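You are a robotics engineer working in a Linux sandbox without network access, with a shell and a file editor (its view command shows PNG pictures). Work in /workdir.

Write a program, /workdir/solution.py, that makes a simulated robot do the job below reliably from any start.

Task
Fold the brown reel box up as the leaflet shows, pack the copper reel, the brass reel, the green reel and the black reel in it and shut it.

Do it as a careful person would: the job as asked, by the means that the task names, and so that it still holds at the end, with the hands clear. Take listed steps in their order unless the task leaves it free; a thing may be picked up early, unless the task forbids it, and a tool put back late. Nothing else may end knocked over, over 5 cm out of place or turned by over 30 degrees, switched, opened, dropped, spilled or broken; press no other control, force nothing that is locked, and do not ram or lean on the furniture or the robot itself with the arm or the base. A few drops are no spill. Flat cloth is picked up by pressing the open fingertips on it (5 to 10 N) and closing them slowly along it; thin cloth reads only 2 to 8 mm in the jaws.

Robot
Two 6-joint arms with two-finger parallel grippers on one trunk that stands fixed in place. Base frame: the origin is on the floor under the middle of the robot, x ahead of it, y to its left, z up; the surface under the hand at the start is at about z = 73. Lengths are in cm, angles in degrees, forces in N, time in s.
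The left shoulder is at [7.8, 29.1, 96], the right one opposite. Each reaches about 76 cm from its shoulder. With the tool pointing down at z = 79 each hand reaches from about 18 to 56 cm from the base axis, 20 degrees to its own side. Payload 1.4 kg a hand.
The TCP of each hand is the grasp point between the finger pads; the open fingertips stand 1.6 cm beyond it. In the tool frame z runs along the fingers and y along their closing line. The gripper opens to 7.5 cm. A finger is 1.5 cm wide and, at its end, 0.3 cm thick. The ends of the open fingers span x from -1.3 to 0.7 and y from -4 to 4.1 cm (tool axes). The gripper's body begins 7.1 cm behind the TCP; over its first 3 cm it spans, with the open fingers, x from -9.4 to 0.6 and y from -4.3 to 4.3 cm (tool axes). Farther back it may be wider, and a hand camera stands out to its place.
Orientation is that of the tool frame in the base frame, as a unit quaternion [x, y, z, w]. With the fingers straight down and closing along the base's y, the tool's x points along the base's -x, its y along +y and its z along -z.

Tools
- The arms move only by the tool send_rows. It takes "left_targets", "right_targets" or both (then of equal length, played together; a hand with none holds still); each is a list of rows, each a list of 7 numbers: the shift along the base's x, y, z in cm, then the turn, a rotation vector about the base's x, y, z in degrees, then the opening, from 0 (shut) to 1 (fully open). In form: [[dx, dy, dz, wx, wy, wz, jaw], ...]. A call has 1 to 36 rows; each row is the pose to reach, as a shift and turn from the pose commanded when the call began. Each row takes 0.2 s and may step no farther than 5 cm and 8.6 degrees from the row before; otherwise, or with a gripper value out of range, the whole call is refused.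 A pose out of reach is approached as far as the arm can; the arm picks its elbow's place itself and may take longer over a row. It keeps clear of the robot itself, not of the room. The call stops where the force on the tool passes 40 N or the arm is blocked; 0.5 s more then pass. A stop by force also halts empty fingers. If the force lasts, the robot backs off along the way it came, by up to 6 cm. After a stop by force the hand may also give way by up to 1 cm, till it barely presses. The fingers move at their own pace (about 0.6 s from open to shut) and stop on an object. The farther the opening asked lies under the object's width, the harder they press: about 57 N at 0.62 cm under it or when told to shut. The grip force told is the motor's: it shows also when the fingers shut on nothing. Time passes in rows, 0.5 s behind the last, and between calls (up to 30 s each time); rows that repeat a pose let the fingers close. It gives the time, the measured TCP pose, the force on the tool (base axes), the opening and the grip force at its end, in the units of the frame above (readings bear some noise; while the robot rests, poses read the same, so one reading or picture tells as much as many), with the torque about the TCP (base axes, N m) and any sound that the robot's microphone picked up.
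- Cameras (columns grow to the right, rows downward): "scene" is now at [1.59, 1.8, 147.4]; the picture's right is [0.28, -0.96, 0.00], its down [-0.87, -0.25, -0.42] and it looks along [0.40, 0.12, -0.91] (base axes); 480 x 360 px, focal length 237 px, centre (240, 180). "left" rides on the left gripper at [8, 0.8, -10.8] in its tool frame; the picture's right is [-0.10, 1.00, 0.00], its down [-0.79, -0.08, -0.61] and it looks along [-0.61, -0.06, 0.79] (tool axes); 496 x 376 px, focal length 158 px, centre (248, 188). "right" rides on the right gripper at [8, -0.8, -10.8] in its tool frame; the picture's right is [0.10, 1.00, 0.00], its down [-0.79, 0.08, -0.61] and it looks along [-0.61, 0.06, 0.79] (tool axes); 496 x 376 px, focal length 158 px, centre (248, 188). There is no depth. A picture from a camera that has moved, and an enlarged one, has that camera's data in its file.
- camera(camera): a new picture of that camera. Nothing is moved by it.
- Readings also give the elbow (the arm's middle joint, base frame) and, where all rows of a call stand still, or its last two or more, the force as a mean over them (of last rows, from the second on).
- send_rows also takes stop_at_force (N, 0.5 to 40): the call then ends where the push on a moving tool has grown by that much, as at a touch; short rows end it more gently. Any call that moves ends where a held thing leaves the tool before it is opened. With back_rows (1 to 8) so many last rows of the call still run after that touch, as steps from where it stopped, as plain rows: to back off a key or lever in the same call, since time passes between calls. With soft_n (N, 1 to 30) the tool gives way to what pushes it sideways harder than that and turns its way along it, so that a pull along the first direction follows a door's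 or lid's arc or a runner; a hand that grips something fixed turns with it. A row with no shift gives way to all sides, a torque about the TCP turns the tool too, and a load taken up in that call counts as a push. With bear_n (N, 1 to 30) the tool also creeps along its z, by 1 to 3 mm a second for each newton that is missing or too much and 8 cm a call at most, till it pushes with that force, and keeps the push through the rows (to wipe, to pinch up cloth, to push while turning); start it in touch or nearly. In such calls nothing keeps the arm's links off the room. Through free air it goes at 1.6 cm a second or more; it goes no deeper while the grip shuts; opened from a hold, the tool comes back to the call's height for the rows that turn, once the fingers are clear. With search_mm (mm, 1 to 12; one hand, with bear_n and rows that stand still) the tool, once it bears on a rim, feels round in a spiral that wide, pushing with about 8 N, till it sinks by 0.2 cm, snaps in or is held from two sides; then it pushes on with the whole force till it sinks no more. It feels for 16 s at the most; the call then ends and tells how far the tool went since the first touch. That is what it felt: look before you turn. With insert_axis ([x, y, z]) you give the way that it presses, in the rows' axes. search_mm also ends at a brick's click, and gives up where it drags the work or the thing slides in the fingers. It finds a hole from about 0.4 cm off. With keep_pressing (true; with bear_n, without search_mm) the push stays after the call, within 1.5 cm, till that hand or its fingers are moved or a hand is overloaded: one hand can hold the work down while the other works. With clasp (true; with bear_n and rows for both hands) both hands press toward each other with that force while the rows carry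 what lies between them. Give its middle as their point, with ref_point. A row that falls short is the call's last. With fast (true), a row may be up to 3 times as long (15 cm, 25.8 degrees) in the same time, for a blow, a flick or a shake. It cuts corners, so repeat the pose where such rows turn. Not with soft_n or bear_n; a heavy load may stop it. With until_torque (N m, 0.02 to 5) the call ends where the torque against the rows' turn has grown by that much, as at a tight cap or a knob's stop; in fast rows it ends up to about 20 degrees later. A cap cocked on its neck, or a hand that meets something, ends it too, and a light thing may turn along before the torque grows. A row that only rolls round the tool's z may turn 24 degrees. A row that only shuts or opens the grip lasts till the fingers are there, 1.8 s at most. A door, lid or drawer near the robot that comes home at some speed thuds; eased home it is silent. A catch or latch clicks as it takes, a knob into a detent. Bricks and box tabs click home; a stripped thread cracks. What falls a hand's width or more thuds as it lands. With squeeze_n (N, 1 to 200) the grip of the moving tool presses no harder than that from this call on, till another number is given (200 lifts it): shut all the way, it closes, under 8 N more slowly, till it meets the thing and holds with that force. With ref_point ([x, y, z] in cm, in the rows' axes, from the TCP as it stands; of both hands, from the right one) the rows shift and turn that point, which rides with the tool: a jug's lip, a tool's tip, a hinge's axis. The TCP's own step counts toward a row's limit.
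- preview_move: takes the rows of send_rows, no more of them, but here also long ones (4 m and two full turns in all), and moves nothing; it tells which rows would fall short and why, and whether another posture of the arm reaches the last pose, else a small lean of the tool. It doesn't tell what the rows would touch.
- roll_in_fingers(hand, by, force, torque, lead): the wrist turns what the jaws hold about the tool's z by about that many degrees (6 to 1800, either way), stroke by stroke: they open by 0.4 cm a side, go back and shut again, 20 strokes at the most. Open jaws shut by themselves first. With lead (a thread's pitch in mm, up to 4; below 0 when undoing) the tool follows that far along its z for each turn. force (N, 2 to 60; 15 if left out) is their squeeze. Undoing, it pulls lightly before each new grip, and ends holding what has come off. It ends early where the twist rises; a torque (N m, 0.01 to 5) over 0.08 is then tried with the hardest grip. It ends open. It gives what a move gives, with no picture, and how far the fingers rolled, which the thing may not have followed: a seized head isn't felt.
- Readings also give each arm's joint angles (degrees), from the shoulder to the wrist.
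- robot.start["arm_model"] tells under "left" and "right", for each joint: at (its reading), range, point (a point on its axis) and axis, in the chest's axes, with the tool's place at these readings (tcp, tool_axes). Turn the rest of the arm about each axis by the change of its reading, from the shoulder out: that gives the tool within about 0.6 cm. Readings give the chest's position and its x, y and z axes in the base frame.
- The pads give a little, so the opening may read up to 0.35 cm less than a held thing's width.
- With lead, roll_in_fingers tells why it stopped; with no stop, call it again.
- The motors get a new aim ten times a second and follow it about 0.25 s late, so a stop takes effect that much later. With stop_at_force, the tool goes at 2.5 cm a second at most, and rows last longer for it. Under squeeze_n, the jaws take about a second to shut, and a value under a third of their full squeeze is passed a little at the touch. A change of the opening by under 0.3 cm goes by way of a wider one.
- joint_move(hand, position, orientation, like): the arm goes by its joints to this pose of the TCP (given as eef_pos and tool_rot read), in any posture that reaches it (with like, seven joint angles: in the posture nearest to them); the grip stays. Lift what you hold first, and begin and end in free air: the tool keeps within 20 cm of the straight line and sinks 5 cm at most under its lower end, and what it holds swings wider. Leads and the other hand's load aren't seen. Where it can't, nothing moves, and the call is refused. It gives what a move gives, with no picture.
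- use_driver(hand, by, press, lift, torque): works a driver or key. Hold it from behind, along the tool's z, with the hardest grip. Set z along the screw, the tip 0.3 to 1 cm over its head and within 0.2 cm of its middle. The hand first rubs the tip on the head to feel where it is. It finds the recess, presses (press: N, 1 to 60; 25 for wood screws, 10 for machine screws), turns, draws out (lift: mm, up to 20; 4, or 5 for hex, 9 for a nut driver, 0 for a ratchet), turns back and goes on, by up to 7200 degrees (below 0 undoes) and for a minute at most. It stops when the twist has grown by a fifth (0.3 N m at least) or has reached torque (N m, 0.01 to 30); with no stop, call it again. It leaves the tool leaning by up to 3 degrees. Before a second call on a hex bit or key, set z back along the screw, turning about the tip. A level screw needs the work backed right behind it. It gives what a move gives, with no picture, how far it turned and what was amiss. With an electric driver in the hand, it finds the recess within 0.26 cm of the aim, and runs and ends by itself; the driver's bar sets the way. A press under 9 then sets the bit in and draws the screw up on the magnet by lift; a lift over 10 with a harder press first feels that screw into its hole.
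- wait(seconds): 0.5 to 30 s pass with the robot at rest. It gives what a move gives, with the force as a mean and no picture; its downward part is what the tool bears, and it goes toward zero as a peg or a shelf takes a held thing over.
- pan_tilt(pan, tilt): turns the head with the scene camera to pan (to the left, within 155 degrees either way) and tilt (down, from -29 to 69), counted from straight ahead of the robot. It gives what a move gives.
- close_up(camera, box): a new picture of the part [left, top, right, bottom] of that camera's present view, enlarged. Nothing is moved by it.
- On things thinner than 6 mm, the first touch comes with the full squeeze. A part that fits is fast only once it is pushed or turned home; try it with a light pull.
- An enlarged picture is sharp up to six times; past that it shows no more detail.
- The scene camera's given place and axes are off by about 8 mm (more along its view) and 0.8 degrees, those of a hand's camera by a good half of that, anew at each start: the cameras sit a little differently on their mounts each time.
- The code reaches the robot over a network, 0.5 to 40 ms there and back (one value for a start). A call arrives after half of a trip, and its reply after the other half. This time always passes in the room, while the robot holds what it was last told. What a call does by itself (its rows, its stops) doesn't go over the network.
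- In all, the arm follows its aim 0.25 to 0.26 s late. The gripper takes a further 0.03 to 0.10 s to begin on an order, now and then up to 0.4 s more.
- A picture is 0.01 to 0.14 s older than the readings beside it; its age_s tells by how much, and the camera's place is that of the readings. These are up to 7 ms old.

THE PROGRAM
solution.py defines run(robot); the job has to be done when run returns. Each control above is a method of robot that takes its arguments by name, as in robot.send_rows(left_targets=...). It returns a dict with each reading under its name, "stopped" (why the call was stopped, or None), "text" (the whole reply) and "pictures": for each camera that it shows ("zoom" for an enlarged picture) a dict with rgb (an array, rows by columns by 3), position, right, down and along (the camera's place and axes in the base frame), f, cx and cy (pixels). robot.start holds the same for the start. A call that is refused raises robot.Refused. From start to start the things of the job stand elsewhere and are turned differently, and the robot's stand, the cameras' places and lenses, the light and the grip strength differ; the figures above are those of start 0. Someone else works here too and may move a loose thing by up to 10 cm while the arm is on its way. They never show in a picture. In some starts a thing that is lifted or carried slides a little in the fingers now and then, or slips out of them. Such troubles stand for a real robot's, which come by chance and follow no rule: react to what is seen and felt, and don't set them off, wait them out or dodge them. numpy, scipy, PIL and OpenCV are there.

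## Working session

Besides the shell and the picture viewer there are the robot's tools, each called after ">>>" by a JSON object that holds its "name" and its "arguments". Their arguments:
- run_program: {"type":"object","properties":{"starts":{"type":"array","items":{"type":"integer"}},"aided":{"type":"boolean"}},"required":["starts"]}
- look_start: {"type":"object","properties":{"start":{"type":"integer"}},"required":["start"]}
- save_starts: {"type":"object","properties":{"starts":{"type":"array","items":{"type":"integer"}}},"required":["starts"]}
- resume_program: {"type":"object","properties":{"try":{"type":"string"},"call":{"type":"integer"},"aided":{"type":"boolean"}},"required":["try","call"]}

Start 0 reads:
time_s: 0.0
left_eef_pos: [29.34, 15.8, 98.72]
left_tool_rot: [0.002, 1.0, -0.005, -0.001]
left_force: [0.2, 0.9, 0.7]
left_torque: [0.01, 0.01, 0.03]
left_gripper_width: 7.49
left_finger_force: 0.0
left_joint angles: [26.8, 8.4, 0.0, 93.9, 77.4, 89.4, 26.6]
left_elbow: [11.55, 27.21, 122.05]
right_eef_pos: [32.23, -8.2, 94.16]
right_tool_rot: [-0.003, 1.0, 0.005, -0.001]
right_force: [0.5, -0.8, 0.6]
right_torque: [0.0, -0.01, 0.02]
right_gripper_width: 7.5
right_finger_force: 0.0
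right_joint angles: [35.2, 23.1, 0.0, 85.4, 71.3, 89.4, 34.9]
right_elbow: [16.27, -22.91, 120.39]
chest position: [-0.0, 0.0, 96.02]
chest axes: [[1.0, 0.0, 0.0], [0.0, 1.0, 0.0], [0.0, 0.0, 1.0]]
head pan, tilt: [16.2, 65.4]
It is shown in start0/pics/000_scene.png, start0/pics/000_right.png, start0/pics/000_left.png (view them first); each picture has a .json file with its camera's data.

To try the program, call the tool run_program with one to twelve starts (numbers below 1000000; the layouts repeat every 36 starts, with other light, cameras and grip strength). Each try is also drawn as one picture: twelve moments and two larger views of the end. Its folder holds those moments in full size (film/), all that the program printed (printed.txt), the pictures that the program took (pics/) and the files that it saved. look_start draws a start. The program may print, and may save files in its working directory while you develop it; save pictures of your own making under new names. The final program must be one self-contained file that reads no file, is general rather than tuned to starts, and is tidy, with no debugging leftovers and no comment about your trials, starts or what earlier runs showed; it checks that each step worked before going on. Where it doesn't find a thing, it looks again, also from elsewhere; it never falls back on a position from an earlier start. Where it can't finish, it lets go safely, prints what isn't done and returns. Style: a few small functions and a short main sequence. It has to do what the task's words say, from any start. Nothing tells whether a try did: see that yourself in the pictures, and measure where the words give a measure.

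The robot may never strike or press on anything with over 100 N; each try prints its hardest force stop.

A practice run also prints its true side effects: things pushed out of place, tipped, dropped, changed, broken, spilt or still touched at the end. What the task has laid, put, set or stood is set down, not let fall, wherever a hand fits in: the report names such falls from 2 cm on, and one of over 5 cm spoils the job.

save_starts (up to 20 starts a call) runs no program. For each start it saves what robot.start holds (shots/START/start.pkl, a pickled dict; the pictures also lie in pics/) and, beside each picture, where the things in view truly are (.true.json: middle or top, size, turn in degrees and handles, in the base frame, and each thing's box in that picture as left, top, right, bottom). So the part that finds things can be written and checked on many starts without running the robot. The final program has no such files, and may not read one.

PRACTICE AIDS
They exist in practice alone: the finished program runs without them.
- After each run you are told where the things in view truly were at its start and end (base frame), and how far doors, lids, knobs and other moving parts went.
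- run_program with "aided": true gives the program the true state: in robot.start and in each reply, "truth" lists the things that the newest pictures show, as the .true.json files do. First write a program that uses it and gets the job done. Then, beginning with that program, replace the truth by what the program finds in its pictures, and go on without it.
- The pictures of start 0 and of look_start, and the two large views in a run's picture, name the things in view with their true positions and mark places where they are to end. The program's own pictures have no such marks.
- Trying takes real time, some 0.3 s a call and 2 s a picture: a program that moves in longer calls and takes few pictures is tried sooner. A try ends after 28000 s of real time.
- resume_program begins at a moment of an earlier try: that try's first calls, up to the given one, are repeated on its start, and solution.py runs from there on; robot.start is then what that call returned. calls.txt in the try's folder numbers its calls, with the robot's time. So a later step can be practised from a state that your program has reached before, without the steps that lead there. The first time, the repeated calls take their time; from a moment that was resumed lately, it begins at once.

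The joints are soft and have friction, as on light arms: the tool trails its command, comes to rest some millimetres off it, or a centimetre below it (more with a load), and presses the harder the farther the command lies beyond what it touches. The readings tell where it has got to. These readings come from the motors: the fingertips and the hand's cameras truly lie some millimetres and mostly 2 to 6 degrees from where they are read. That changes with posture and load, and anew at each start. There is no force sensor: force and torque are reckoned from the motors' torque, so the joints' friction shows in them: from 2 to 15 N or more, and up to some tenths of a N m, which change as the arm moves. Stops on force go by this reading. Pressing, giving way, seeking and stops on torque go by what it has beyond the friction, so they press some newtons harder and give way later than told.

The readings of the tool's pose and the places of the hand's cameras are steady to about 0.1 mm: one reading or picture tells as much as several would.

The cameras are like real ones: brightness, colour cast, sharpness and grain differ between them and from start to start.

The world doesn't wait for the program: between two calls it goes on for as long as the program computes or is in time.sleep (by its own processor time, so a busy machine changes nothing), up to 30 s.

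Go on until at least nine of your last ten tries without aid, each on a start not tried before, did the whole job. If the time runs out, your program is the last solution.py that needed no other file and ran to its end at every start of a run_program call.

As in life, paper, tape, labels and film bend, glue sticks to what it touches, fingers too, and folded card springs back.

```bash
cd /workdir && ls -laR . | head -50 && cat start0/pics/*.json
```

```text
.:
total 16
drwxr-xr-x  4 agent agent 4096 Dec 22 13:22 .
drwxr-xr-x 22 root  root  4096 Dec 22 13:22 ..
drwxr-xr-x  2 agent agent 4096 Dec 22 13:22 pics
drwxr-xr-x  3 agent agent 4096 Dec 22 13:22 start0

./pics:
total 8
drwxr-xr-x 2 agent agent 4096 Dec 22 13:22 .
drwxr-xr-x 4 agent agent 4096 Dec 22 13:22 ..

./start0:
total 12
drwxr-xr-x 3 agent agent 4096 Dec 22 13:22 .
drwxr-xr-x 4 agent agent 4096 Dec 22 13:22 ..
drwxr-xr-x 2 agent agent 4096 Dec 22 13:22 pics

./start0/pics:
total 816
drwxr-xr-x 2 agent agent   4096 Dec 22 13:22 .
drwxr-xr-x 3 agent agent   4096 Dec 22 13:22 ..
-rw-r--r-- 1 agent agent    197 Jan  1  1970 000_left.json
-rw-r--r-- 1 agent agent 264962 Jan  1  1970 000_left.png
-rw-r--r-- 1 agent agent    195 Jan  1  1970 000_right.json
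-rw-r--r-- 1 agent agent 266298 Jan  1  1970 000_right.png
-rw-r--r-- 1 agent agent    192 Jan  1  1970 000_scene.json
-rw-r--r-- 1 agent agent 275666 Jan  1  1970 000_scene.png
{"position": [21.43, 16.65, 109.5], "right": [0.1012, 0.9948, -0.0105], "down": [0.7879, -0.0736, 0.6114], "along": [0.6075, -0.0701, -0.7912], "f": 157.8, "cx": 248.0, "cy": 188.0, "age_s": 0.044}{"position": [24.19, -9.18, 105.05], "right": [-0.1017, 0.9947, 0.0109], "down": [0.7881, 0.074, 0.6111], "along": [0.6071, 0.0708, -0.7915], "f": 157.8, "cx": 248.0, "cy": 188.0, "age_s": 0.046}{"position": [1.59, 1.8, 147.4], "right": [0.2783, -0.9605, 0.0], "down": [-0.8735, -0.2531, -0.4158], "along": [0.3994, 0.1157, -0.9095], "f": 237.0, "cx": 240.0, "cy": 180.0, "age_s": 0.037}
```

View /workdir/start0/pics/000_scene.png

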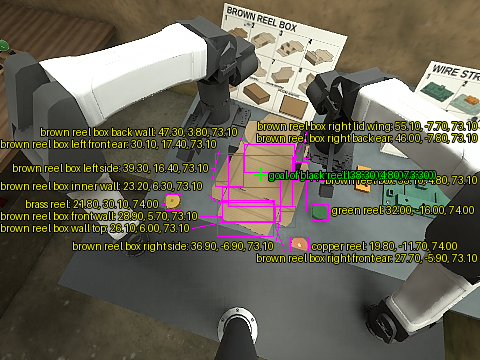

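View /workdir/start0/pics/000_right.png

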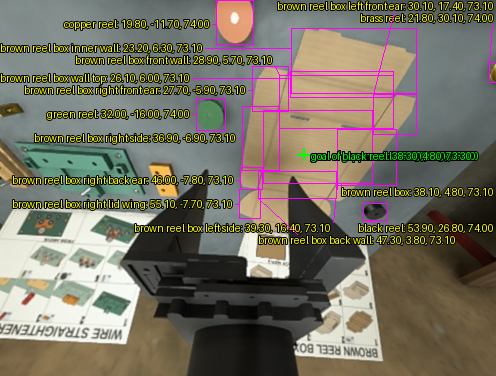

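View /workdir/start0/pics/000_left.png

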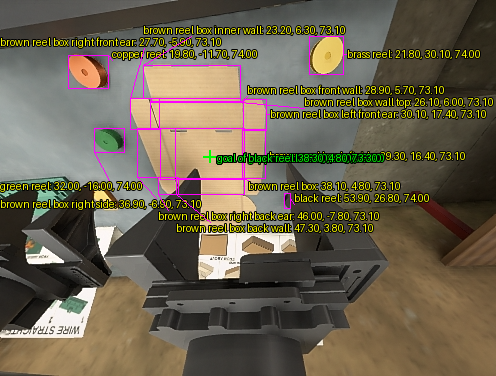

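>>> {"name": "save_starts", "arguments": {"starts": [0,1,2,3,4,5,6,7,8,9,10,11,12,13,14,15,16,17]}}

```text
shots/0: start.pkl, pics/000_scene.true.json, pics/000_right.true.json, pics/000_left.true.json
shots/1: start.pkl, pics/000_scene.true.json, pics/000_right.true.json, pics/000_left.true.json
shots/2: start.pkl, pics/000_scene.true.json, pics/000_right.true.json, pics/000_left.true.json
shots/3: start.pkl, pics/000_scene.true.json, pics/000_right.true.json, pics/000_left.true.json
shots/4: start.pkl, pics/000_scene.true.json, pics/000_right.true.json, pics/000_left.true.json
shots/5: start.pkl, pics/000_scene.true.json, pics/000_right.true.json, pics/000_left.true.json
shots/6: start.pkl, pics/000_scene.true.json, pics/000_right.true.json, pics/000_left.true.json
shots/7: start.pkl, pics/000_scene.true.json, pics/000_right.true.json, pics/000_left.true.json
shots/8: start.pkl, pics/000_scene.true.json, pics/000_right.true.json, pics/000_left.true.json
shots/9: start.pkl, pics/000_scene.true.json, pics/000_right.true.json, pics/000_left.true.json
shots/10: start.pkl, pics/000_scene.true.json, pics/000_right.true.json, pics/000_left.true.json
shots/11: start.pkl, pics/000_scene.true.json, pics/000_right.true.json, pics/000_left.true.json
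shots/12: start.pkl, pics/000_scene.true.json, pics/000_right.true.json, pics/000_left.true.json
shots/13: start.pkl, pics/000_scene.true.json, pics/000_right.true.json, pics/000_left.true.json
shots/14: start.pkl, pics/000_scene.true.json, pics/000_right.true.json, pics/000_left.true.json
shots/15: start.pkl, pics/000_scene.true.json, pics/000_right.true.json, pics/000_left.true.json
shots/16: start.pkl, pics/000_scene.true.json, pics/000_right.true.json, pics/000_left.true.json
shots/17: start.pkl, pics/000_scene.true.json, pics/000_right.true.json, pics/000_left.true.json
```

```bash
cd /workdir && ls -R . | head -80; nproc; free -g; python3 -c "import sys; print(sys.version)"; pip list 2>/dev/null
```

```text
.:
pics
shots
start0

./pics:

./shots:
0
1
10
11
12
13
14
15
16
17
2
3
4
5
6
7
8
9

./shots/0:
pics
start.pkl

./shots/0/pics:
000_left.json
000_left.png
000_left.true.json
000_right.json
000_right.png
000_right.true.json
000_scene.json
000_scene.png
000_scene.true.json

./shots/1:
pics
start.pkl

./shots/1/pics:
000_left.json
000_left.png
000_left.true.json
000_right.json
000_right.png
000_right.true.json
000_scene.json
000_scene.png
000_scene.true.json

./shots/10:
pics
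start.pkl

./shots/10/pics:
000_left.json
000_left.png
000_left.true.json
000_right.json
000_right.png
000_right.true.json
000_scene.json
000_scene.png
000_scene.true.json

./shots/11:
pics
start.pkl

./shots/11/pics:
000_left.json
000_left.png
000_left.true.json
2
               total        used        free      shared  buff/cache   available
Mem:               3           0           3           0           0           3
Swap:              0           0           0
3.13.15 (main, Aug  5 2026, 12:25:43) [GCC 15.3.0]
```

>>> {"name": "save_starts", "arguments": {"starts": [18,19,20,21,22,23,24,25,26,27,28,29,30,31,32,33,34,35]}}

```text
shots/18: start.pkl, pics/000_scene.true.json, pics/000_right.true.json, pics/000_left.true.json
shots/19: start.pkl, pics/000_scene.true.json, pics/000_right.true.json, pics/000_left.true.json
shots/20: start.pkl, pics/000_scene.true.json, pics/000_right.true.json, pics/000_left.true.json
shots/21: start.pkl, pics/000_scene.true.json, pics/000_right.true.json, pics/000_left.true.json
shots/22: start.pkl, pics/000_scene.true.json, pics/000_right.true.json, pics/000_left.true.json
shots/23: start.pkl, pics/000_scene.true.json, pics/000_right.true.json, pics/000_left.true.json
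shots/24: start.pkl, pics/000_scene.true.json, pics/000_right.true.json, pics/000_left.true.json
shots/25: start.pkl, pics/000_scene.true.json, pics/000_right.true.json, pics/000_left.true.json
shots/26: start.pkl, pics/000_scene.true.json, pics/000_right.true.json, pics/000_left.true.json
shots/27: start.pkl, pics/000_scene.true.json, pics/000_right.true.json, pics/000_left.true.json
shots/28: start.pkl, pics/000_scene.true.json, pics/000_right.true.json, pics/000_left.true.json
shots/29: start.pkl, pics/000_scene.true.json, pics/000_right.true.json, pics/000_left.true.json
shots/30: start.pkl, pics/000_scene.true.json, pics/000_right.true.json, pics/000_left.true.json
shots/31: start.pkl, pics/000_scene.true.json, pics/000_right.true.json, pics/000_left.true.json
shots/32: start.pkl, pics/000_scene.true.json, pics/000_right.true.json, pics/000_left.true.json
shots/33: start.pkl, pics/000_scene.true.json, pics/000_right.true.json, pics/000_left.true.json
shots/34: start.pkl, pics/000_scene.true.json, pics/000_right.true.json, pics/000_left.true.json
shots/35: start.pkl, pics/000_scene.true.json, pics/000_right.true.json, pics/000_left.true.json
```

```bash
cd /workdir && cat shots/0/pics/000_scene.true.json; echo; python3 -c "
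import pickle
d=pickle.load(open('shots/0/start.pkl','rb'))
for k,v in d.items():
    if k!='pictures': print(k,':',v)
for k,v in d['pictures'].items():
    print(k,{a:(b if a!='rgb' else b.shape) for a,b in v.items()})
"; python3 -c "
import cv2, scipy, numpy, PIL; print(cv2.__version__, scipy.__version__, numpy.__version__)
import importlib
for m in ['matplotlib','mujoco','torch','sklearn','skimage']:
    try: importlib.import_module(m); print(m,'yes')
    except Exception as e: print(m,'no')
"
```

```text
{"time_s": 0.0, "things": [{"name": "brown reel box", "centre": [38.1, 4.8, 73.1], "size": [18.3, 13.3, 0.3], "yaw": -96.0, "tilt": 0, "foot_top_z": [73.0, 73.3], "box": [228, 155, 292, 206]}, {"name": "copper reel", "centre": [19.8, -11.7, 74.0], "size": [4.8, 4.8, 2.0], "yaw": -4.0, "tilt": 0, "foot_top_z": [73.0, 75.0], "box": [290, 237, 308, 251]}, {"name": "brown reel box inside", "top": [38.3, 4.8, 73.3], "size": [15.6, 9.6], "yaw": -96.0}, {"name": "brass reel", "centre": [21.8, 30.1, 74.0], "size": [4.8, 4.8, 2.0], "yaw": -62.0, "tilt": 0, "foot_top_z": [73.0, 75.0], "box": [165, 194, 181, 210]}, {"name": "green reel", "centre": [32.0, -16.0, 74.0], "size": [4.8, 4.8, 2.0], "yaw": -86.0, "tilt": 0, "foot_top_z": [73.0, 75.0], "box": [311, 204, 328, 220]}, {"name": "black reel", "centre": [53.9, 26.8, 74.0], "size": [4.8, 4.8, 2.0], "yaw": -71.0, "tilt": 0, "foot_top_z": [73.0, 75.0]}, {"name": "brown reel box right side", "centre": [36.9, -6.9, 73.1], "moves": "turns", "axis": [-0.99, 0.1, 0.0], "pivot": [37.2, -4.3, 73.1], "now": 0.0, "shut_open": [90.0, 0.0], "box": [280, 174, 306, 211]}, {"name": "brown reel box right front ear", "centre": [27.7, -5.9, 73.1], "handles": [[25.5, -5.2, 73.1]], "moves": "turns", "axis": [0.1, 0.99, 0.0], "pivot": [30.6, -6.3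, 73.1], "now": -0.0, "shut_open": [90.0, 0.0], "box": [275, 206, 295, 227]}, {"name": "brown reel box right back ear", "centre": [46.0, -7.8, 73.1], "handles": [[48.3, -7.6, 73.1]], "moves": "turns", "axis": [-0.1, -0.99, 0.0], "pivot": [43.2, -7.6, 73.1], "now": 0.0, "shut_open": [90.0, 0.0], "box": [293, 162, 309, 178]}, {"name": "brown reel box front wall", "centre": [28.9, 5.7, 73.1], "moves": "turns", "axis": [0.1, 0.99, 0.0], "pivot": [31.5, 5.5, 73.1], "now": -0.0, "shut_open": [90.0, 0.0], "box": [222, 187, 280, 221]}, {"name": "brown reel box left front ear", "centre": [30.1, 17.4, 73.1], "handles": [[27.8, 16.6, 73.1]], "moves": "turns", "axis": [0.1, 0.99, 0.0], "pivot": [33.0, 17.1, 73.1], "now": -0.0, "shut_open": [90.0, 0.0], "box": [211, 181, 228, 201]}, {"name": "brown reel box wall top", "centre": [26.1, 6.0, 73.1], "moves": "turns", "axis": [0.1, 0.99, 0.0], "pivot": [26.4, 6.0, 73.1], "now": -0.0, "shut_open": [90.0, 0.0], "box": [222, 200, 274, 222]}, {"name": "brown reel box inner wall", "centre": [23.2, 6.3, 73.1], "handles": [[21.5, 6.5, 73.1]], "moves": "turns", "axis": [0.1, 0.99, 0.0], "pivot": [25.7, 6.1, 73.1], "now": -0.0, "shut_open": [90.0, 0.0], "box": [217, 202, 273, 236]}, {"name": "brown reel box left side", "centre": [39.3, 16.4, 73.1], "moves": "turns", "axis": [0.99, -0.1, 0.0], "pivot": [39.1, 13.9, 73.1], "now": 0.0, "shut_open": [90.0, 0.0], "box": [215, 153, 243, 186]}, {"name": "brown reel box back wall", "centre": [47.3, 3.8, 73.1], "moves": "turns", "axis": [-0.1, -0.99, 0.0], "pivot": [44.7, 4.1, 73.1], "now": -0.0, "shut_open": [90.0, 0.0], "box": [244, 144, 294, 172]}, {"name": "brown reel box right lid wing", "centre": [55.1, -7.7, 73.1], "handles": [[56.2, -9.4, 73.1]], "moves": "turns", "axis": [-0.99, 0.1, 0.0], "pivot":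 [55.1, -5.7, 73.1], "now": 0.0, "shut_open": [90.0, 0.0], "box": [303, 145, 309, 158]}]}
stopped : None
text : time_s: 0.0
left_eef_pos: [29.34, 15.8, 98.72]
left_tool_rot: [0.002, 1.0, -0.005, -0.001]
left_force: [0.2, 0.9, 0.7]
left_torque: [0.01, 0.01, 0.03]
left_gripper_width: 7.49
left_finger_force: 0.0
left_joint angles: [26.8, 8.4, 0.0, 93.9, 77.4, 89.4, 26.6]
left_elbow: [11.55, 27.21, 122.05]
right_eef_pos: [32.23, -8.2, 94.16]
right_tool_rot: [-0.003, 1.0, 0.005, -0.001]
right_force: [0.5, -0.8, 0.6]
right_torque: [0.0, -0.01, 0.02]
right_gripper_width: 7.5
right_finger_force: 0.0
right_joint angles: [35.2, 23.1, 0.0, 85.4, 71.3, 89.4, 34.9]
right_elbow: [16.27, -22.91, 120.39]
chest position: [-0.0, 0.0, 96.02]
chest axes: [[1.0, 0.0, 0.0], [0.0, 1.0, 0.0], [0.0, 0.0, 1.0]]
head pan, tilt: [16.2, 65.4]
time_s : 0.0
left_eef_pos : [29.34, 15.8, 98.72]
left_tool_rot : [0.002, 1.0, -0.005, -0.001]
left_force : [0.2, 0.9, 0.7]
left_torque : [0.01, 0.01, 0.03]
left_gripper_width : 7.49
left_finger_force : 0.0
left_joint angles : [26.8, 8.4, 0.0, 93.9, 77.4, 89.4, 26.6]
left_elbow : [11.55, 27.21, 122.05]
right_eef_pos : [32.23, -8.2, 94.16]
right_tool_rot : [-0.003, 1.0, 0.005, -0.001]
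right_force : [0.5, -0.8, 0.6]
right_torque : [0.0, -0.01, 0.02]
right_gripper_width : 7.5
right_finger_force : 0.0
right_joint angles : [35.2, 23.1, 0.0, 85.4, 71.3, 89.4, 34.9]
right_elbow : [16.27, -22.91, 120.39]
chest position : [-0.0, 0.0, 96.02]
chest axes : [[1.0, 0.0, 0.0], [0.0, 1.0, 0.0], [0.0, 0.0, 1.0]]
head pan, tilt : [16.2, 65.4]
arm_model : {'left': {'at': [26.82, 8.43, 0.0, 93.95, 77.45, 89.39, 26.64], 'range': [[-148.0, 173.0], [-88.0, 118.0], [0.0, 0.0], [2.0, 175.0], [-88.0, 88.0], [2.0, 178.0], [-118.0, 118.0]], 'point': [[6.0, 30.0, -4.09], [7.78, 29.1, 0.0], [7.78, 29.1, 0.0], [11.24, 27.35, 26.12], [33.74, 15.97, 26.73], [37.29, 14.18, 19.34], [33.76, 15.93, 15.8]], 'axis': [[0.0, 0.0, -1.0], [0.4512, 0.8924, 0.0], [0.0, 0.0, 0.0], [0.4512, 0.8924, 0.0], [0.4512, 0.8924, 0.0], [0.8924, -0.4512, 0.0032], [0.0019, 0.0109, 0.9999]], 'slides': [False, False, False, False, False, False, False], 'tcp': [29.33, 15.8, 2.71], 'tool_axes': [[-1.0, 0.0032, 0.0019], [0.0032, 0.9999, -0.0109], [-0.0019, -0.0109, -0.9999]]}, 'right': {'at': [35.21, 23.12, 0.0, 85.36, 71.3, 89.44, 34.93], 'range': [[-148.0, 173.0], [-88.0, 118.0], [0.0, 0.0], [2.0, 175.0], [-88.0, 88.0], [2.0, 178.0], [-118.0, 118.0]], 'point': [[6.0, -30.0, -4.09], [7.63, -28.84, 0.0], [7.63, -28.84, 0.0], [16.1, -22.87, 24.28], [36.64, -8.38, 22.2], [39.89, -6.08, 14.82], [36.66, -8.33, 11.27]], 'axis': [[0.0, 0.0, 1.0], [-0.5765, 0.8171, 0.0], [0.0, 0.0, 0.0], [-0.5765, 0.8171, 0.0], [-0.5765, 0.8171, 0.0], [-0.8171, -0.5765, -0.0038], [-0.0025, 0.0101, -0.9999]], 'slides': [False, False, False, False, False, False, False], 'tcp': [32.23, -8.21, -1.81], 'tool_axes': [[-1.0, -0.0048, 0.0024], [-0.0048, 0.9999, 0.0102], [-0.0025, 0.0101, -0.9999]]}}
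scene {'position': array([  1.59,   1.8 , 147.4 ]), 'right': array([ 0.2783, -0.9605,  0.    ]), 'down': array([-0.8735, -0.2531, -0.4158]), 'along': array([ 0.3994,  0.1157, -0.9095]), 'f': 237.0, 'cx': 240.0, 'cy': 180.0, 'age_s': 0.037, 'rgb': (360, 480, 3)}
right {'position': array([ 24.19,  -9.18, 105.05]), 'right': array([-0.1017,  0.9947,  0.0109]), 'down': array([0.7881, 0.074 , 0.6111]), 'along': array([ 0.6071,  0.0708, -0.7915]), 'f': 157.8, 'cx': 248.0, 'cy': 188.0, 'age_s': 0.046, 'rgb': (376, 496, 3)}
left {'position': array([ 21.43,  16.65, 109.5 ]), 'right': array([ 0.1012,  0.9948, -0.0105]), 'down': array([ 0.7879, -0.0736,  0.6114]), 'along': array([ 0.6075, -0.0701, -0.7912]), 'f': 157.8, 'cx': 248.0, 'cy': 188.0, 'age_s': 0.044, 'rgb': (376, 496, 3)}
4.12.0 1.16.1 2.3.5
matplotlib no
mujoco yes
torch no
sklearn no
skimage no
```

```bash
cd /workdir && mkdir -p tools && cat > tools/overview.py <<'EOF'
import json,pickle,numpy as np,cv2
rows=[]
for s in range(36):
    th={}
    for c in ['scene','left','right']:
        for t in json.load(open(f'shots/{s}/pics/000_{c}.true.json'))['things']:
            th[t['name']]=t
    d=pickle.load(open(f'shots/{s}/start.pkl','rb'))
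    b=[t for n,t in th.items() if n.endswith('box')]
    print(s,[(t['name'],t['centre'],t['size'],t['yaw']) for t in b], d['head pan, tilt'], d['chest position'])
    print('    ',[(n.split()[0],t['centre'][:2],t['size'][::2]) for n,t in th.items() if 'box' not in n])
    rows.append(d['pictures']['scene']['rgb'])
for k in range(3):
    im=np.vstack([np.hstack(rows[k*12+i*4:k*12+i*4+4]) for i in range(3)])
    cv2.imwrite(f'pics/ov{k}.png',im[:,:,::-1])
EOF
python3 tools/overview.py
```

```text
0 [('brown reel box', [38.1, 4.8, 73.1], [18.3, 13.3, 0.3], -96.0)] [16.2, 65.4] [-0.0, 0.0, 96.02]
     [('copper', [19.8, -11.7], [4.8, 2.0]), ('brass', [21.8, 30.1], [4.8, 2.0]), ('green', [32.0, -16.0], [4.8, 2.0]), ('black', [53.9, 26.8], [4.8, 2.0])]
1 [('brown reel box', [34.8, -6.3, 73.1], [18.3, 13.3, 0.3], -92.0)] [-7.6, 62.4] [-0.01, -0.01, 95.99]
     [('copper', [27.8, -29.1], [4.8, 2.0]), ('brass', [39.2, 15.6], [4.8, 2.0]), ('green', [38.9, -30.7], [4.8, 2.0]), ('black', [53.7, 18.6], [4.8, 2.0])]
2 [('brown reel box', [40.5, -13.8, 73.1], [18.3, 13.3, 0.3], -62.0)] [6.2, 68.8] [-0.02, 0.01, 95.99]
     [('copper', [37.1, -37.6], [4.8, 2.0]), ('brass', [40.4, 14.5], [4.8, 2.0]), ('green', [48.2, -37.4], [4.8, 2.0]), ('black', [29.8, 12.8], [4.8, 2.0]), ('slide', [48.0, -48.5], [9.0, 1.6])]
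3 [('brown reel box', [31.1, -3.9, 73.1], [18.3, 13.3, 0.3], -94.0)] [-12.0, 58.0] [-0.01, -0.01, 95.98]
     [('copper', [40.0, -21.5], [4.8, 2.0]), ('brass', [38.0, 17.5], [4.8, 2.0]), ('green', [30.8, -31.6], [4.8, 2.0]), ('black', [52.1, 18.5], [4.8, 2.0])]
4 [('brown reel box', [40.8, 13.1, 73.1], [18.3, 13.3, 0.3], -111.0)] [6.2, 64.1] [0.01, -0.01, 95.99]
     [('copper', [54.3, -12.9], [4.8, 2.0]), ('brass', [26.5, 31.3], [4.8, 2.0]), ('green', [27.5, -22.7], [4.8, 2.0]), ('black', [49.8, 31.9], [4.8, 2.0]), ('slide', [48.0, -28.5], [9.0, 1.6])]
5 [('brown reel box', [41.9, -16.9, 73.1], [18.3, 13.3, 0.3], -102.0)] [-24.7, 62.5] [0.0, 0.0, 96.0]
     [('copper', [39.0, -39.4], [4.8, 2.0]), ('brass', [40.5, 11.3], [4.8, 2.0]), ('green', [55.1, -35.7], [4.8, 2.0]), ('black', [65.2, 13.7], [4.8, 2.0]), ('wire', [38.5, -78.0], [1.0, 3.6]), ('clamp', [31.5, -77.0], [2.2, 1.2]), ('steel', [31.5, -85.5], [3.0, 1.5]), ('axle', [47.0, -84.5], [1.0, 4.2]), ('slide', [53.0, -48.5], [9.0, 1.6]), ('pin', [47.0, -84.5], [4.8, 2.6])]
6 [('brown reel box', [32.9, 2.4, 73.1], [18.3, 13.3, 0.3], -70.0)] [3.4, 64.5] [0.0, 0.02, 96.0]
     [('copper', [39.7, -13.8], [4.8, 2.0]), ('brass', [37.1, 28.5], [4.8, 2.0]), ('green', [47.8, -17.0], [4.8, 2.0]), ('black', [29.4, 29.9], [4.8, 2.0]), ('wire', [28.5, -58.0], [1.0, 3.6]), ('clamp', [21.5, -57.0], [2.2, 1.2]), ('axle', [37.0, -64.5], [1.0, 4.2]), ('slide', [43.0, -28.5], [9.0, 1.6])]
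7 [('brown reel box', [40.2, 7.2, 73.1], [18.3, 13.3, 0.3], -76.0)] [4.8, 63.3] [-0.01, 0.01, 95.97]
     [('copper', [34.0, -17.1], [4.8, 2.0]), ('brass', [40.9, 24.7], [4.8, 2.0]), ('green', [48.8, -22.4], [4.8, 2.0]), ('black', [28.9, 24.5], [4.8, 2.0])]
8 [('brown reel box', [42.1, -5.1, 73.1], [18.3, 13.3, 0.3], -81.0)] [-11.6, 57.4] [0.0, 0.0, 96.01]
     [('copper', [46.7, -31.4], [4.8, 2.0]), ('brass', [56.0, 19.5], [4.8, 2.0]), ('green', [67.8, -24.9], [4.8, 2.0]), ('black', [37.0, 13.5], [4.8, 2.0]), ('wire', [38.5, -73.0], [1.0, 3.6]), ('clamp', [31.5, -72.0], [2.2, 1.2]), ('slide', [53.0, -43.5], [9.0, 1.6])]
9 [('brown reel box', [43.2, 2.5, 73.1], [18.3, 13.3, 0.3], -65.0)] [-3.7, 59.7] [0.0, 0.0, 96.0]
     [('copper', [32.5, -26.4], [4.8, 2.0]), ('brass', [33.9, 27.1], [4.8, 2.0]), ('green', [52.4, -17.7], [4.8, 2.0]), ('black', [69.5, 23.3], [4.8, 2.0])]
10 [('brown reel box', [40.7, -12.3, 73.1], [18.3, 13.3, 0.3], -82.0)] [1.0, 55.3] [0.01, -0.01, 96.01]
     [('copper', [36.6, -30.2], [4.8, 2.0]), ('brass', [33.7, 13.3], [4.8, 2.0]), ('green', [60.0, -33.3], [4.8, 2.0]), ('black', [59.3, 14.8], [4.8, 2.0]), ('slide', [53.0, -43.5], [9.0, 1.6])]
11 [('brown reel box', [38.4, -0.5, 73.1], [18.3, 13.3, 0.3], -93.0)] [-9.9, 56.1] [-0.01, -0.0, 95.98]
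     [('copper', [26.1, -39.8], [4.8, 2.0]), ('brass', [27.3, 18.8], [4.8, 2.0]), ('green', [46.5, -28.7], [4.8, 2.0]), ('black', [35.6, 18.5], [4.8, 2.0])]
12 [('brown reel box', [43.1, 6.1, 73.1], [18.3, 13.3, 0.3], 70.0)] [3.6, 59.6] [-0.0, 0.0, 96.01]
     [('copper', [41.2, -28.1], [4.8, 2.0]), ('brass', [37.8, 29.2], [4.8, 2.0]), ('green', [43.8, -15.9], [4.8, 2.0]), ('black', [53.9, 24.6], [4.8, 2.0])]
13 [('brown reel box', [34.9, -4.5, 73.1], [18.3, 13.3, 0.3], -83.0)] [-22.6, 64.4] [-0.01, 0.0, 96.01]
     [('copper', [31.3, -38.3], [4.8, 2.0]), ('brass', [32.4, 15.5], [4.8, 2.0]), ('green', [46.7, -29.7], [4.8, 2.0]), ('black', [43.8, 14.9], [4.8, 2.0])]
14 [('brown reel box', [33.9, -2.8, 73.1], [18.3, 13.3, 0.3], -93.0)] [9.2, 64.6] [0.01, 0.01, 96.0]
     [('copper', [25.5, -20.6], [4.8, 2.0]), ('brass', [31.4, 18.9], [4.8, 2.0]), ('green', [37.7, -21.8], [4.8, 2.0]), ('black', [49.8, 19.7], [4.8, 2.0])]
15 [('brown reel box', [28.3, 7.5, 73.1], [18.3, 13.3, 0.3], -73.0)] [19.1, 67.5] [0.0, 0.02, 95.98]
     [('copper', [27.1, -14.3], [4.8, 2.0]), ('brass', [37.5, 31.3], [4.8, 2.0]), ('green', [45.1, -12.1], [4.8, 2.0]), ('black', [26.1, 29.4], [4.8, 2.0])]
16 [('brown reel box', [42.7, -4.4, 73.1], [18.3, 13.3, 0.3], -110.0)] [-17.0, 58.4] [-0.0, -0.02, 96.0]
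     [('copper', [37.8, -29.7], [4.8, 2.0]), ('brass', [57.4, 14.5], [4.8, 2.0]), ('black', [48.1, 15.8], [4.8, 2.0])]
17 [('brown reel box', [43.4, 1.1, 73.1], [18.3, 13.3, 0.3], -73.0)] [1.9, 54.4] [-0.01, 0.01, 96.0]
     [('copper', [37.8, -28.1], [4.8, 2.0]), ('brass', [30.9, 26.4], [4.8, 2.0]), ('green', [60.7, -19.7], [4.8, 2.0]), ('black', [40.0, 22.5], [4.8, 2.0])]
18 [('brown reel box', [46.5, -13.1, 73.1], [18.3, 13.3, 0.3], -95.0)] [-22.4, 55.7] [-0.0, -0.01, 96.0]
     [('copper', [58.7, -30.1], [4.8, 2.0]), ('brass', [66.3, 11.6], [4.8, 2.0]), ('green', [31.8, -37.1], [4.8, 2.0]), ('black', [46.5, 11.7], [4.8, 2.0])]
19 [('brown reel box', [37.8, -0.4, 73.1], [18.3, 13.3, 0.3], -76.0)] [-4.1, 53.2] [-0.01, 0.01, 96.01]
     [('copper', [62.3, -14.9], [4.8, 2.0]), ('brass', [28.5, 25.5], [4.8, 2.0]), ('green', [48.1, -18.9], [4.8, 2.0]), ('black', [60.6, 24.1], [4.8, 2.0]), ('slide', [48.0, -33.5], [9.0, 1.6])]
20 [('brown reel box', [37.8, -14.6, 73.1], [18.3, 13.3, 0.3], -115.0)] [-16.9, 65.9] [0.01, 0.01, 96.02]
     [('copper', [30.2, -41.1], [4.8, 2.0]), ('brass', [26.6, 11.9], [4.8, 2.0]), ('green', [36.5, -33.5], [4.8, 2.0]), ('black', [51.1, 7.6], [4.8, 2.0])]
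21 [('brown reel box', [34.9, -12.4, 73.1], [18.3, 13.3, 0.3], -77.0)] [-6.0, 63.1] [-0.01, -0.0, 96.0]
     [('copper', [38.1, -29.6], [4.8, 2.0]), ('brass', [28.0, 12.0], [4.8, 2.0]), ('green', [54.1, -27.1], [4.8, 2.0]), ('black', [54.1, 13.2], [4.8, 2.0])]
22 [('brown reel box', [40.1, -4.3, 73.1], [18.3, 13.3, 0.3], -109.0)] [-6.7, 59.4] [0.0, -0.02, 96.0]
     [('copper', [41.1, -25.7], [4.8, 2.0]), ('brass', [50.7, 23.5], [4.8, 2.0]), ('green', [60.3, -24.7], [4.8, 2.0]), ('black', [37.0, 17.5], [4.8, 2.0])]
23 [('brown reel box', [43.2, -3.9, 73.1], [18.3, 13.3, 0.3], -76.0)] [-2.2, 61.5] [-0.01, 0.01, 96.0]
     [('copper', [45.8, -30.4], [4.8, 2.0]), ('brass', [45.1, 20.3], [4.8, 2.0]), ('green', [57.2, -31.0], [4.8, 2.0]), ('black', [30.9, 22.1], [4.8, 2.0])]
24 [('brown reel box', [44.8, -7.2, 73.1], [18.3, 13.3, 0.3], -74.0)] [-8.2, 48.4] [0.01, 0.0, 96.02]
     [('copper', [48.5, -34.0], [4.8, 2.0]), ('brass', [50.4, 16.2], [4.8, 2.0]), ('green', [62.3, -27.8], [4.8, 2.0]), ('black', [40.2, 17.2], [4.8, 2.0]), ('wire', [43.5, -73.0], [1.0, 3.6]), ('clamp', [36.5, -72.0], [2.2, 1.2]), ('steel', [36.5, -80.5], [3.0, 1.5]), ('axle', [48.2, -79.5], [1.0, 4.2]), ('slide', [58.0, -43.5], [9.0, 1.6])]
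25 [('brown reel box', [40.7, 1.8, 73.1], [18.3, 13.3, 0.3], -117.0)] [-12.9, 63.9] [0.02, 0.0, 96.01]
     [('copper', [41.2, -24.7], [4.8, 2.0]), ('brass', [32.7, 19.4], [4.8, 2.0]), ('green', [23.6, -29.4], [4.8, 2.0]), ('black', [60.2, 19.0], [4.8, 2.0]), ('slide', [48.0, -38.5], [9.0, 1.6])]
26 [('brown reel box', [43.0, -2.9, 73.1], [18.3, 13.3, 0.3], -89.0)] [-6.9, 63.9] [0.01, -0.0, 96.0]
     [('copper', [45.6, -26.3], [4.8, 2.0]), ('brass', [41.3, 21.7], [4.8, 2.0]), ('green', [33.0, -31.8], [4.8, 2.0]), ('black', [30.1, 18.5], [4.8, 2.0])]
27 [('brown reel box', [45.5, 3.1, 73.1], [18.3, 13.3, 0.3], -110.0)] [-3.6, 63.7] [0.0, -0.01, 96.01]
     [('copper', [47.8, -22.2], [4.8, 2.0]), ('brass', [31.2, 23.9], [4.8, 2.0]), ('green', [28.3, -17.6], [4.8, 2.0]), ('black', [55.5, 26.1], [4.8, 2.0])]
28 [('brown reel box', [32.2, -4.1, 73.1], [18.3, 13.3, 0.3], -56.0)] [-5.2, 63.6] [-0.01, -0.0, 96.0]
     [('copper', [26.0, -33.2], [4.8, 2.0]), ('brass', [35.1, 22.9], [4.8, 2.0]), ('green', [49.5, -21.1], [4.8, 2.0]), ('black', [56.4, 17.3], [4.8, 2.0])]
29 [('brown reel box', [30.9, -12.8, 73.1], [18.3, 13.3, 0.3], -82.0)] [-8.9, 63.9] [0.01, -0.01, 96.01]
     [('copper', [21.6, -33.0], [4.8, 2.0]), ('brass', [51.9, 12.5], [4.8, 2.0]), ('green', [42.2, -32.8], [4.8, 2.0]), ('black', [43.2, 13.9], [4.8, 2.0])]
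30 [('brown reel box', [34.5, -3.0, 73.1], [18.3, 13.3, 0.3], -59.0)] [-2.0, 64.7] [-0.01, -0.01, 96.0]
     [('copper', [50.8, -21.8], [4.8, 2.0]), ('brass', [24.9, 23.0], [4.8, 2.0]), ('green', [29.2, -30.8], [4.8, 2.0]), ('black', [43.0, 21.2], [4.8, 2.0])]
31 [('brown reel box', [33.4, 7.2, 73.1], [18.3, 13.3, 0.3], -90.0)] [1.8, 64.4] [-0.0, -0.0, 96.0]
     [('copper', [43.1, -14.0], [4.8, 2.0]), ('brass', [32.7, 30.6], [4.8, 2.0]), ('green', [38.8, -26.8], [4.8, 2.0]), ('black', [43.6, 29.7], [4.8, 2.0])]
32 [('brown reel box', [37.4, -7.3, 73.1], [18.3, 13.3, 0.3], -93.0)] [-19.2, 65.9] [-0.02, 0.01, 96.0]
     [('copper', [27.9, -41.5], [4.8, 2.0]), ('brass', [29.5, 16.7], [4.8, 2.0]), ('green', [40.2, -26.4], [4.8, 2.0]), ('black', [42.7, 14.2], [4.8, 2.0])]
33 [('brown reel box', [44.4, 9.7, 73.1], [18.3, 13.3, 0.3], -116.0)] [14.7, 62.4] [-0.01, -0.0, 95.99]
     [('copper', [32.9, -13.0], [4.8, 2.0]), ('brass', [50.4, 33.5], [4.8, 2.0]), ('green', [56.9, -15.3], [4.8, 2.0]), ('black', [35.4, 29.1], [4.8, 2.0]), ('wire', [43.5, -58.0], [1.0, 3.6]), ('clamp', [36.5, -57.0], [2.2, 1.2]), ('steel', [36.5, -65.5], [3.0, 1.5])]
34 [('brown reel box', [37.2, -2.6, 73.1], [18.3, 13.3, 0.3], -63.0)] [-7.2, 61.1] [-0.02, 0.0, 96.0]
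     [('copper', [40.7, -28.9], [4.8, 2.0]), ('brass', [64.2, 22.7], [4.8, 2.0]), ('green', [50.9, -22.4], [4.8, 2.0]), ('black', [32.7, 19.8], [4.8, 2.0])]
35 [('brown reel box', [46.1, 0.5, 73.1], [18.3, 13.3, 0.3], -83.0)] [-1.6, 60.3] [-0.01, -0.01, 96.0]
     [('copper', [33.4, -27.1], [4.8, 2.0]), ('brass', [34.8, 26.3], [4.8, 2.0]), ('green', [51.2, -24.4], [4.8, 2.0]), ('black', [58.3, 20.0], [4.8, 2.0])]
```

View /workdir/pics/ov0.png

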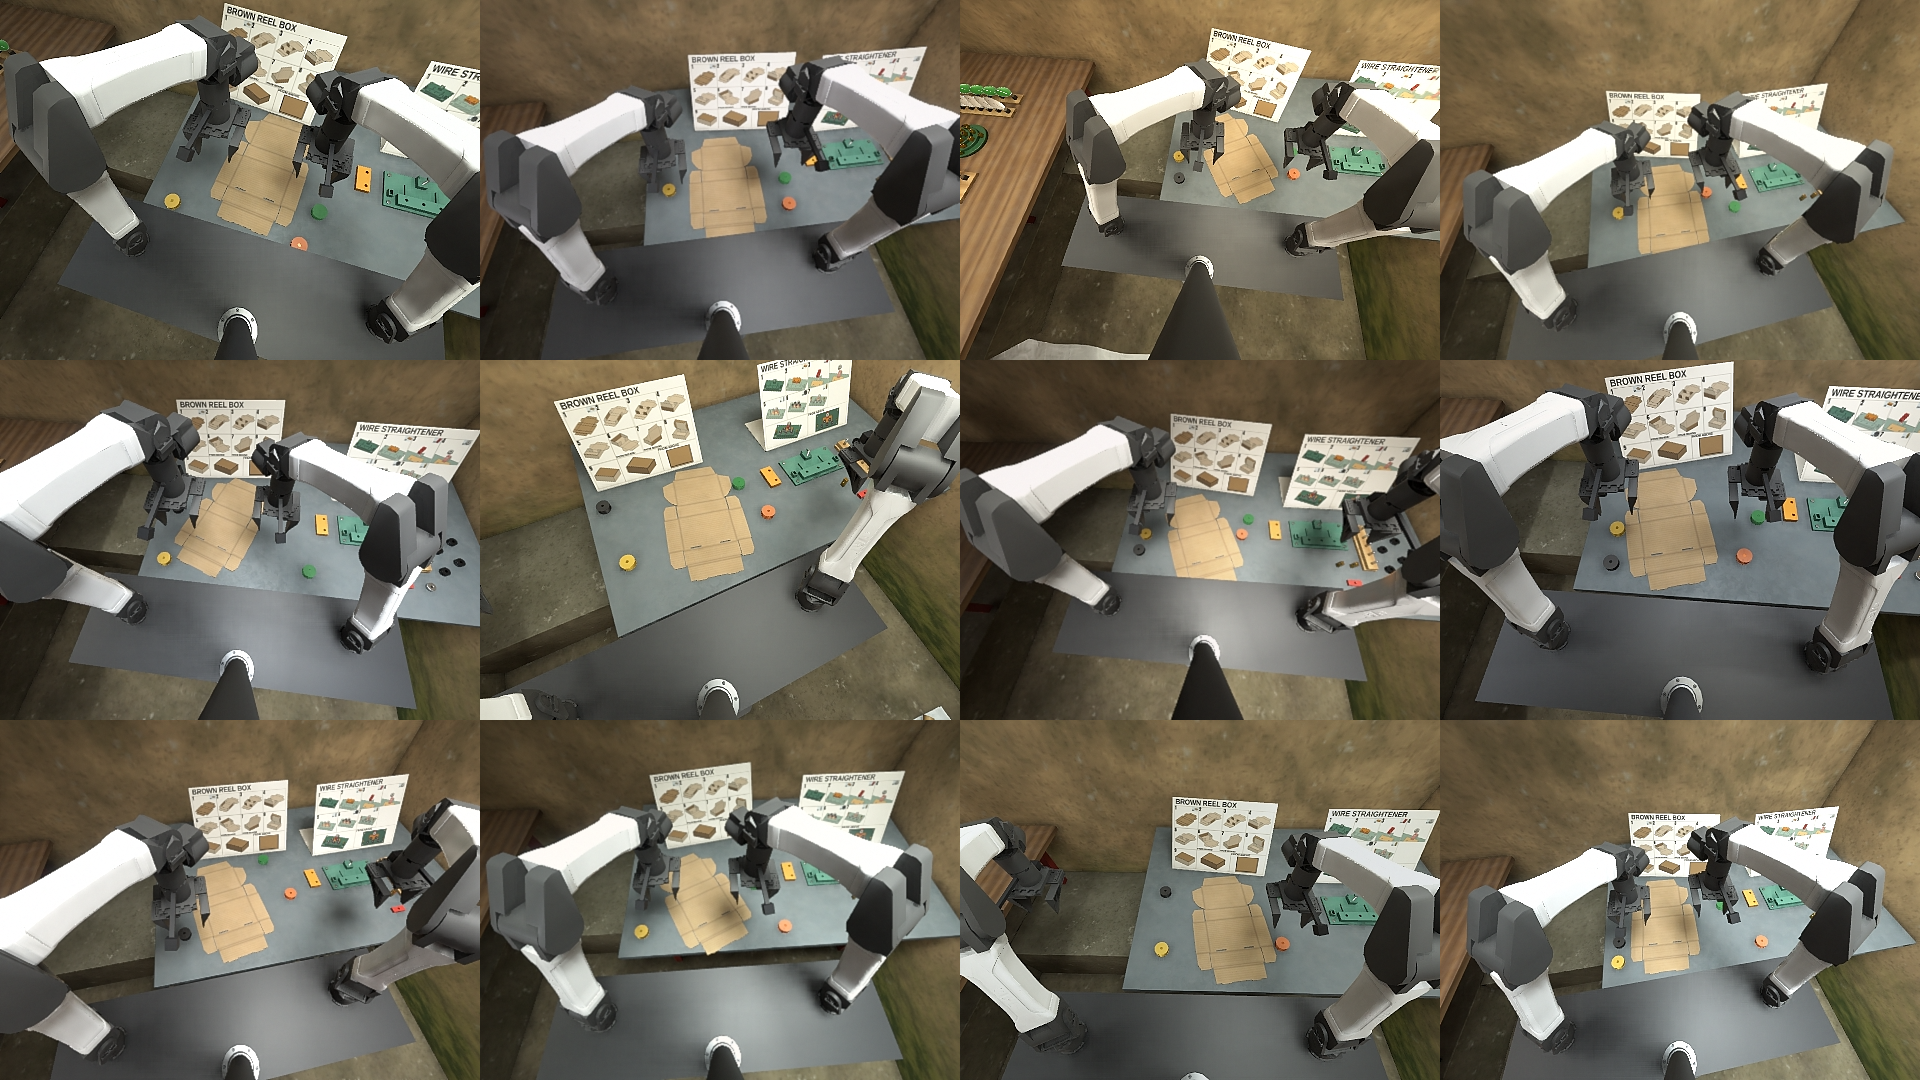

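View /workdir/pics/ov1.png

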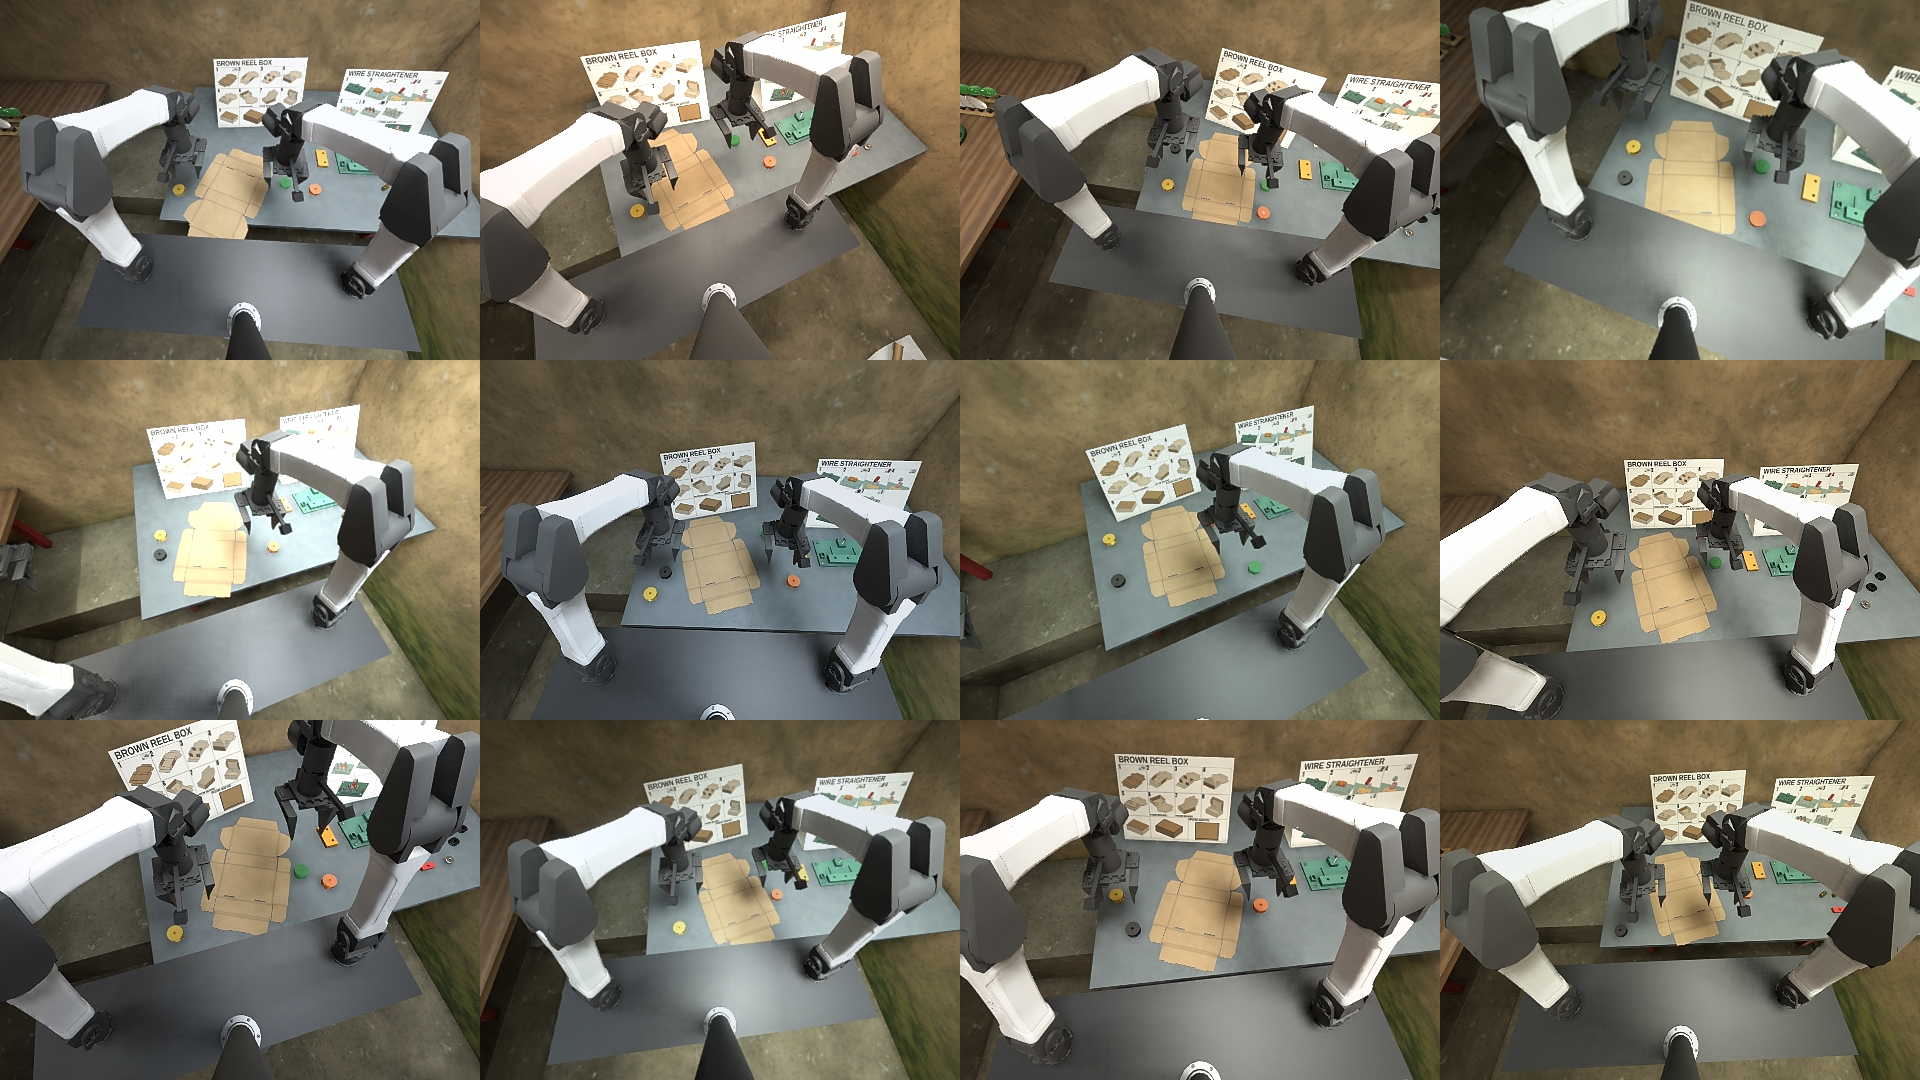

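```bash
cd /workdir && cat > solution.py <<'EOF'
import json, pickle
import numpy as np
def run(robot):
    print([k for k in dir(robot) if not k.startswith('_')])
    print(json.dumps(robot.start.get('truth')))
    r=robot.close_up(camera='scene',box=[70,10,230,130])
    print(r['text']); print(r.keys())
    for b in [[70,25,150,85],[140,15,220,75],[85,60,165,120],[145,45,225,105],[160,100,300,225],[180,160,280,235],[175,100,275,175]]:
        robot.close_up(camera='scene',box=b)
EOF
```

```text
(no output)
```

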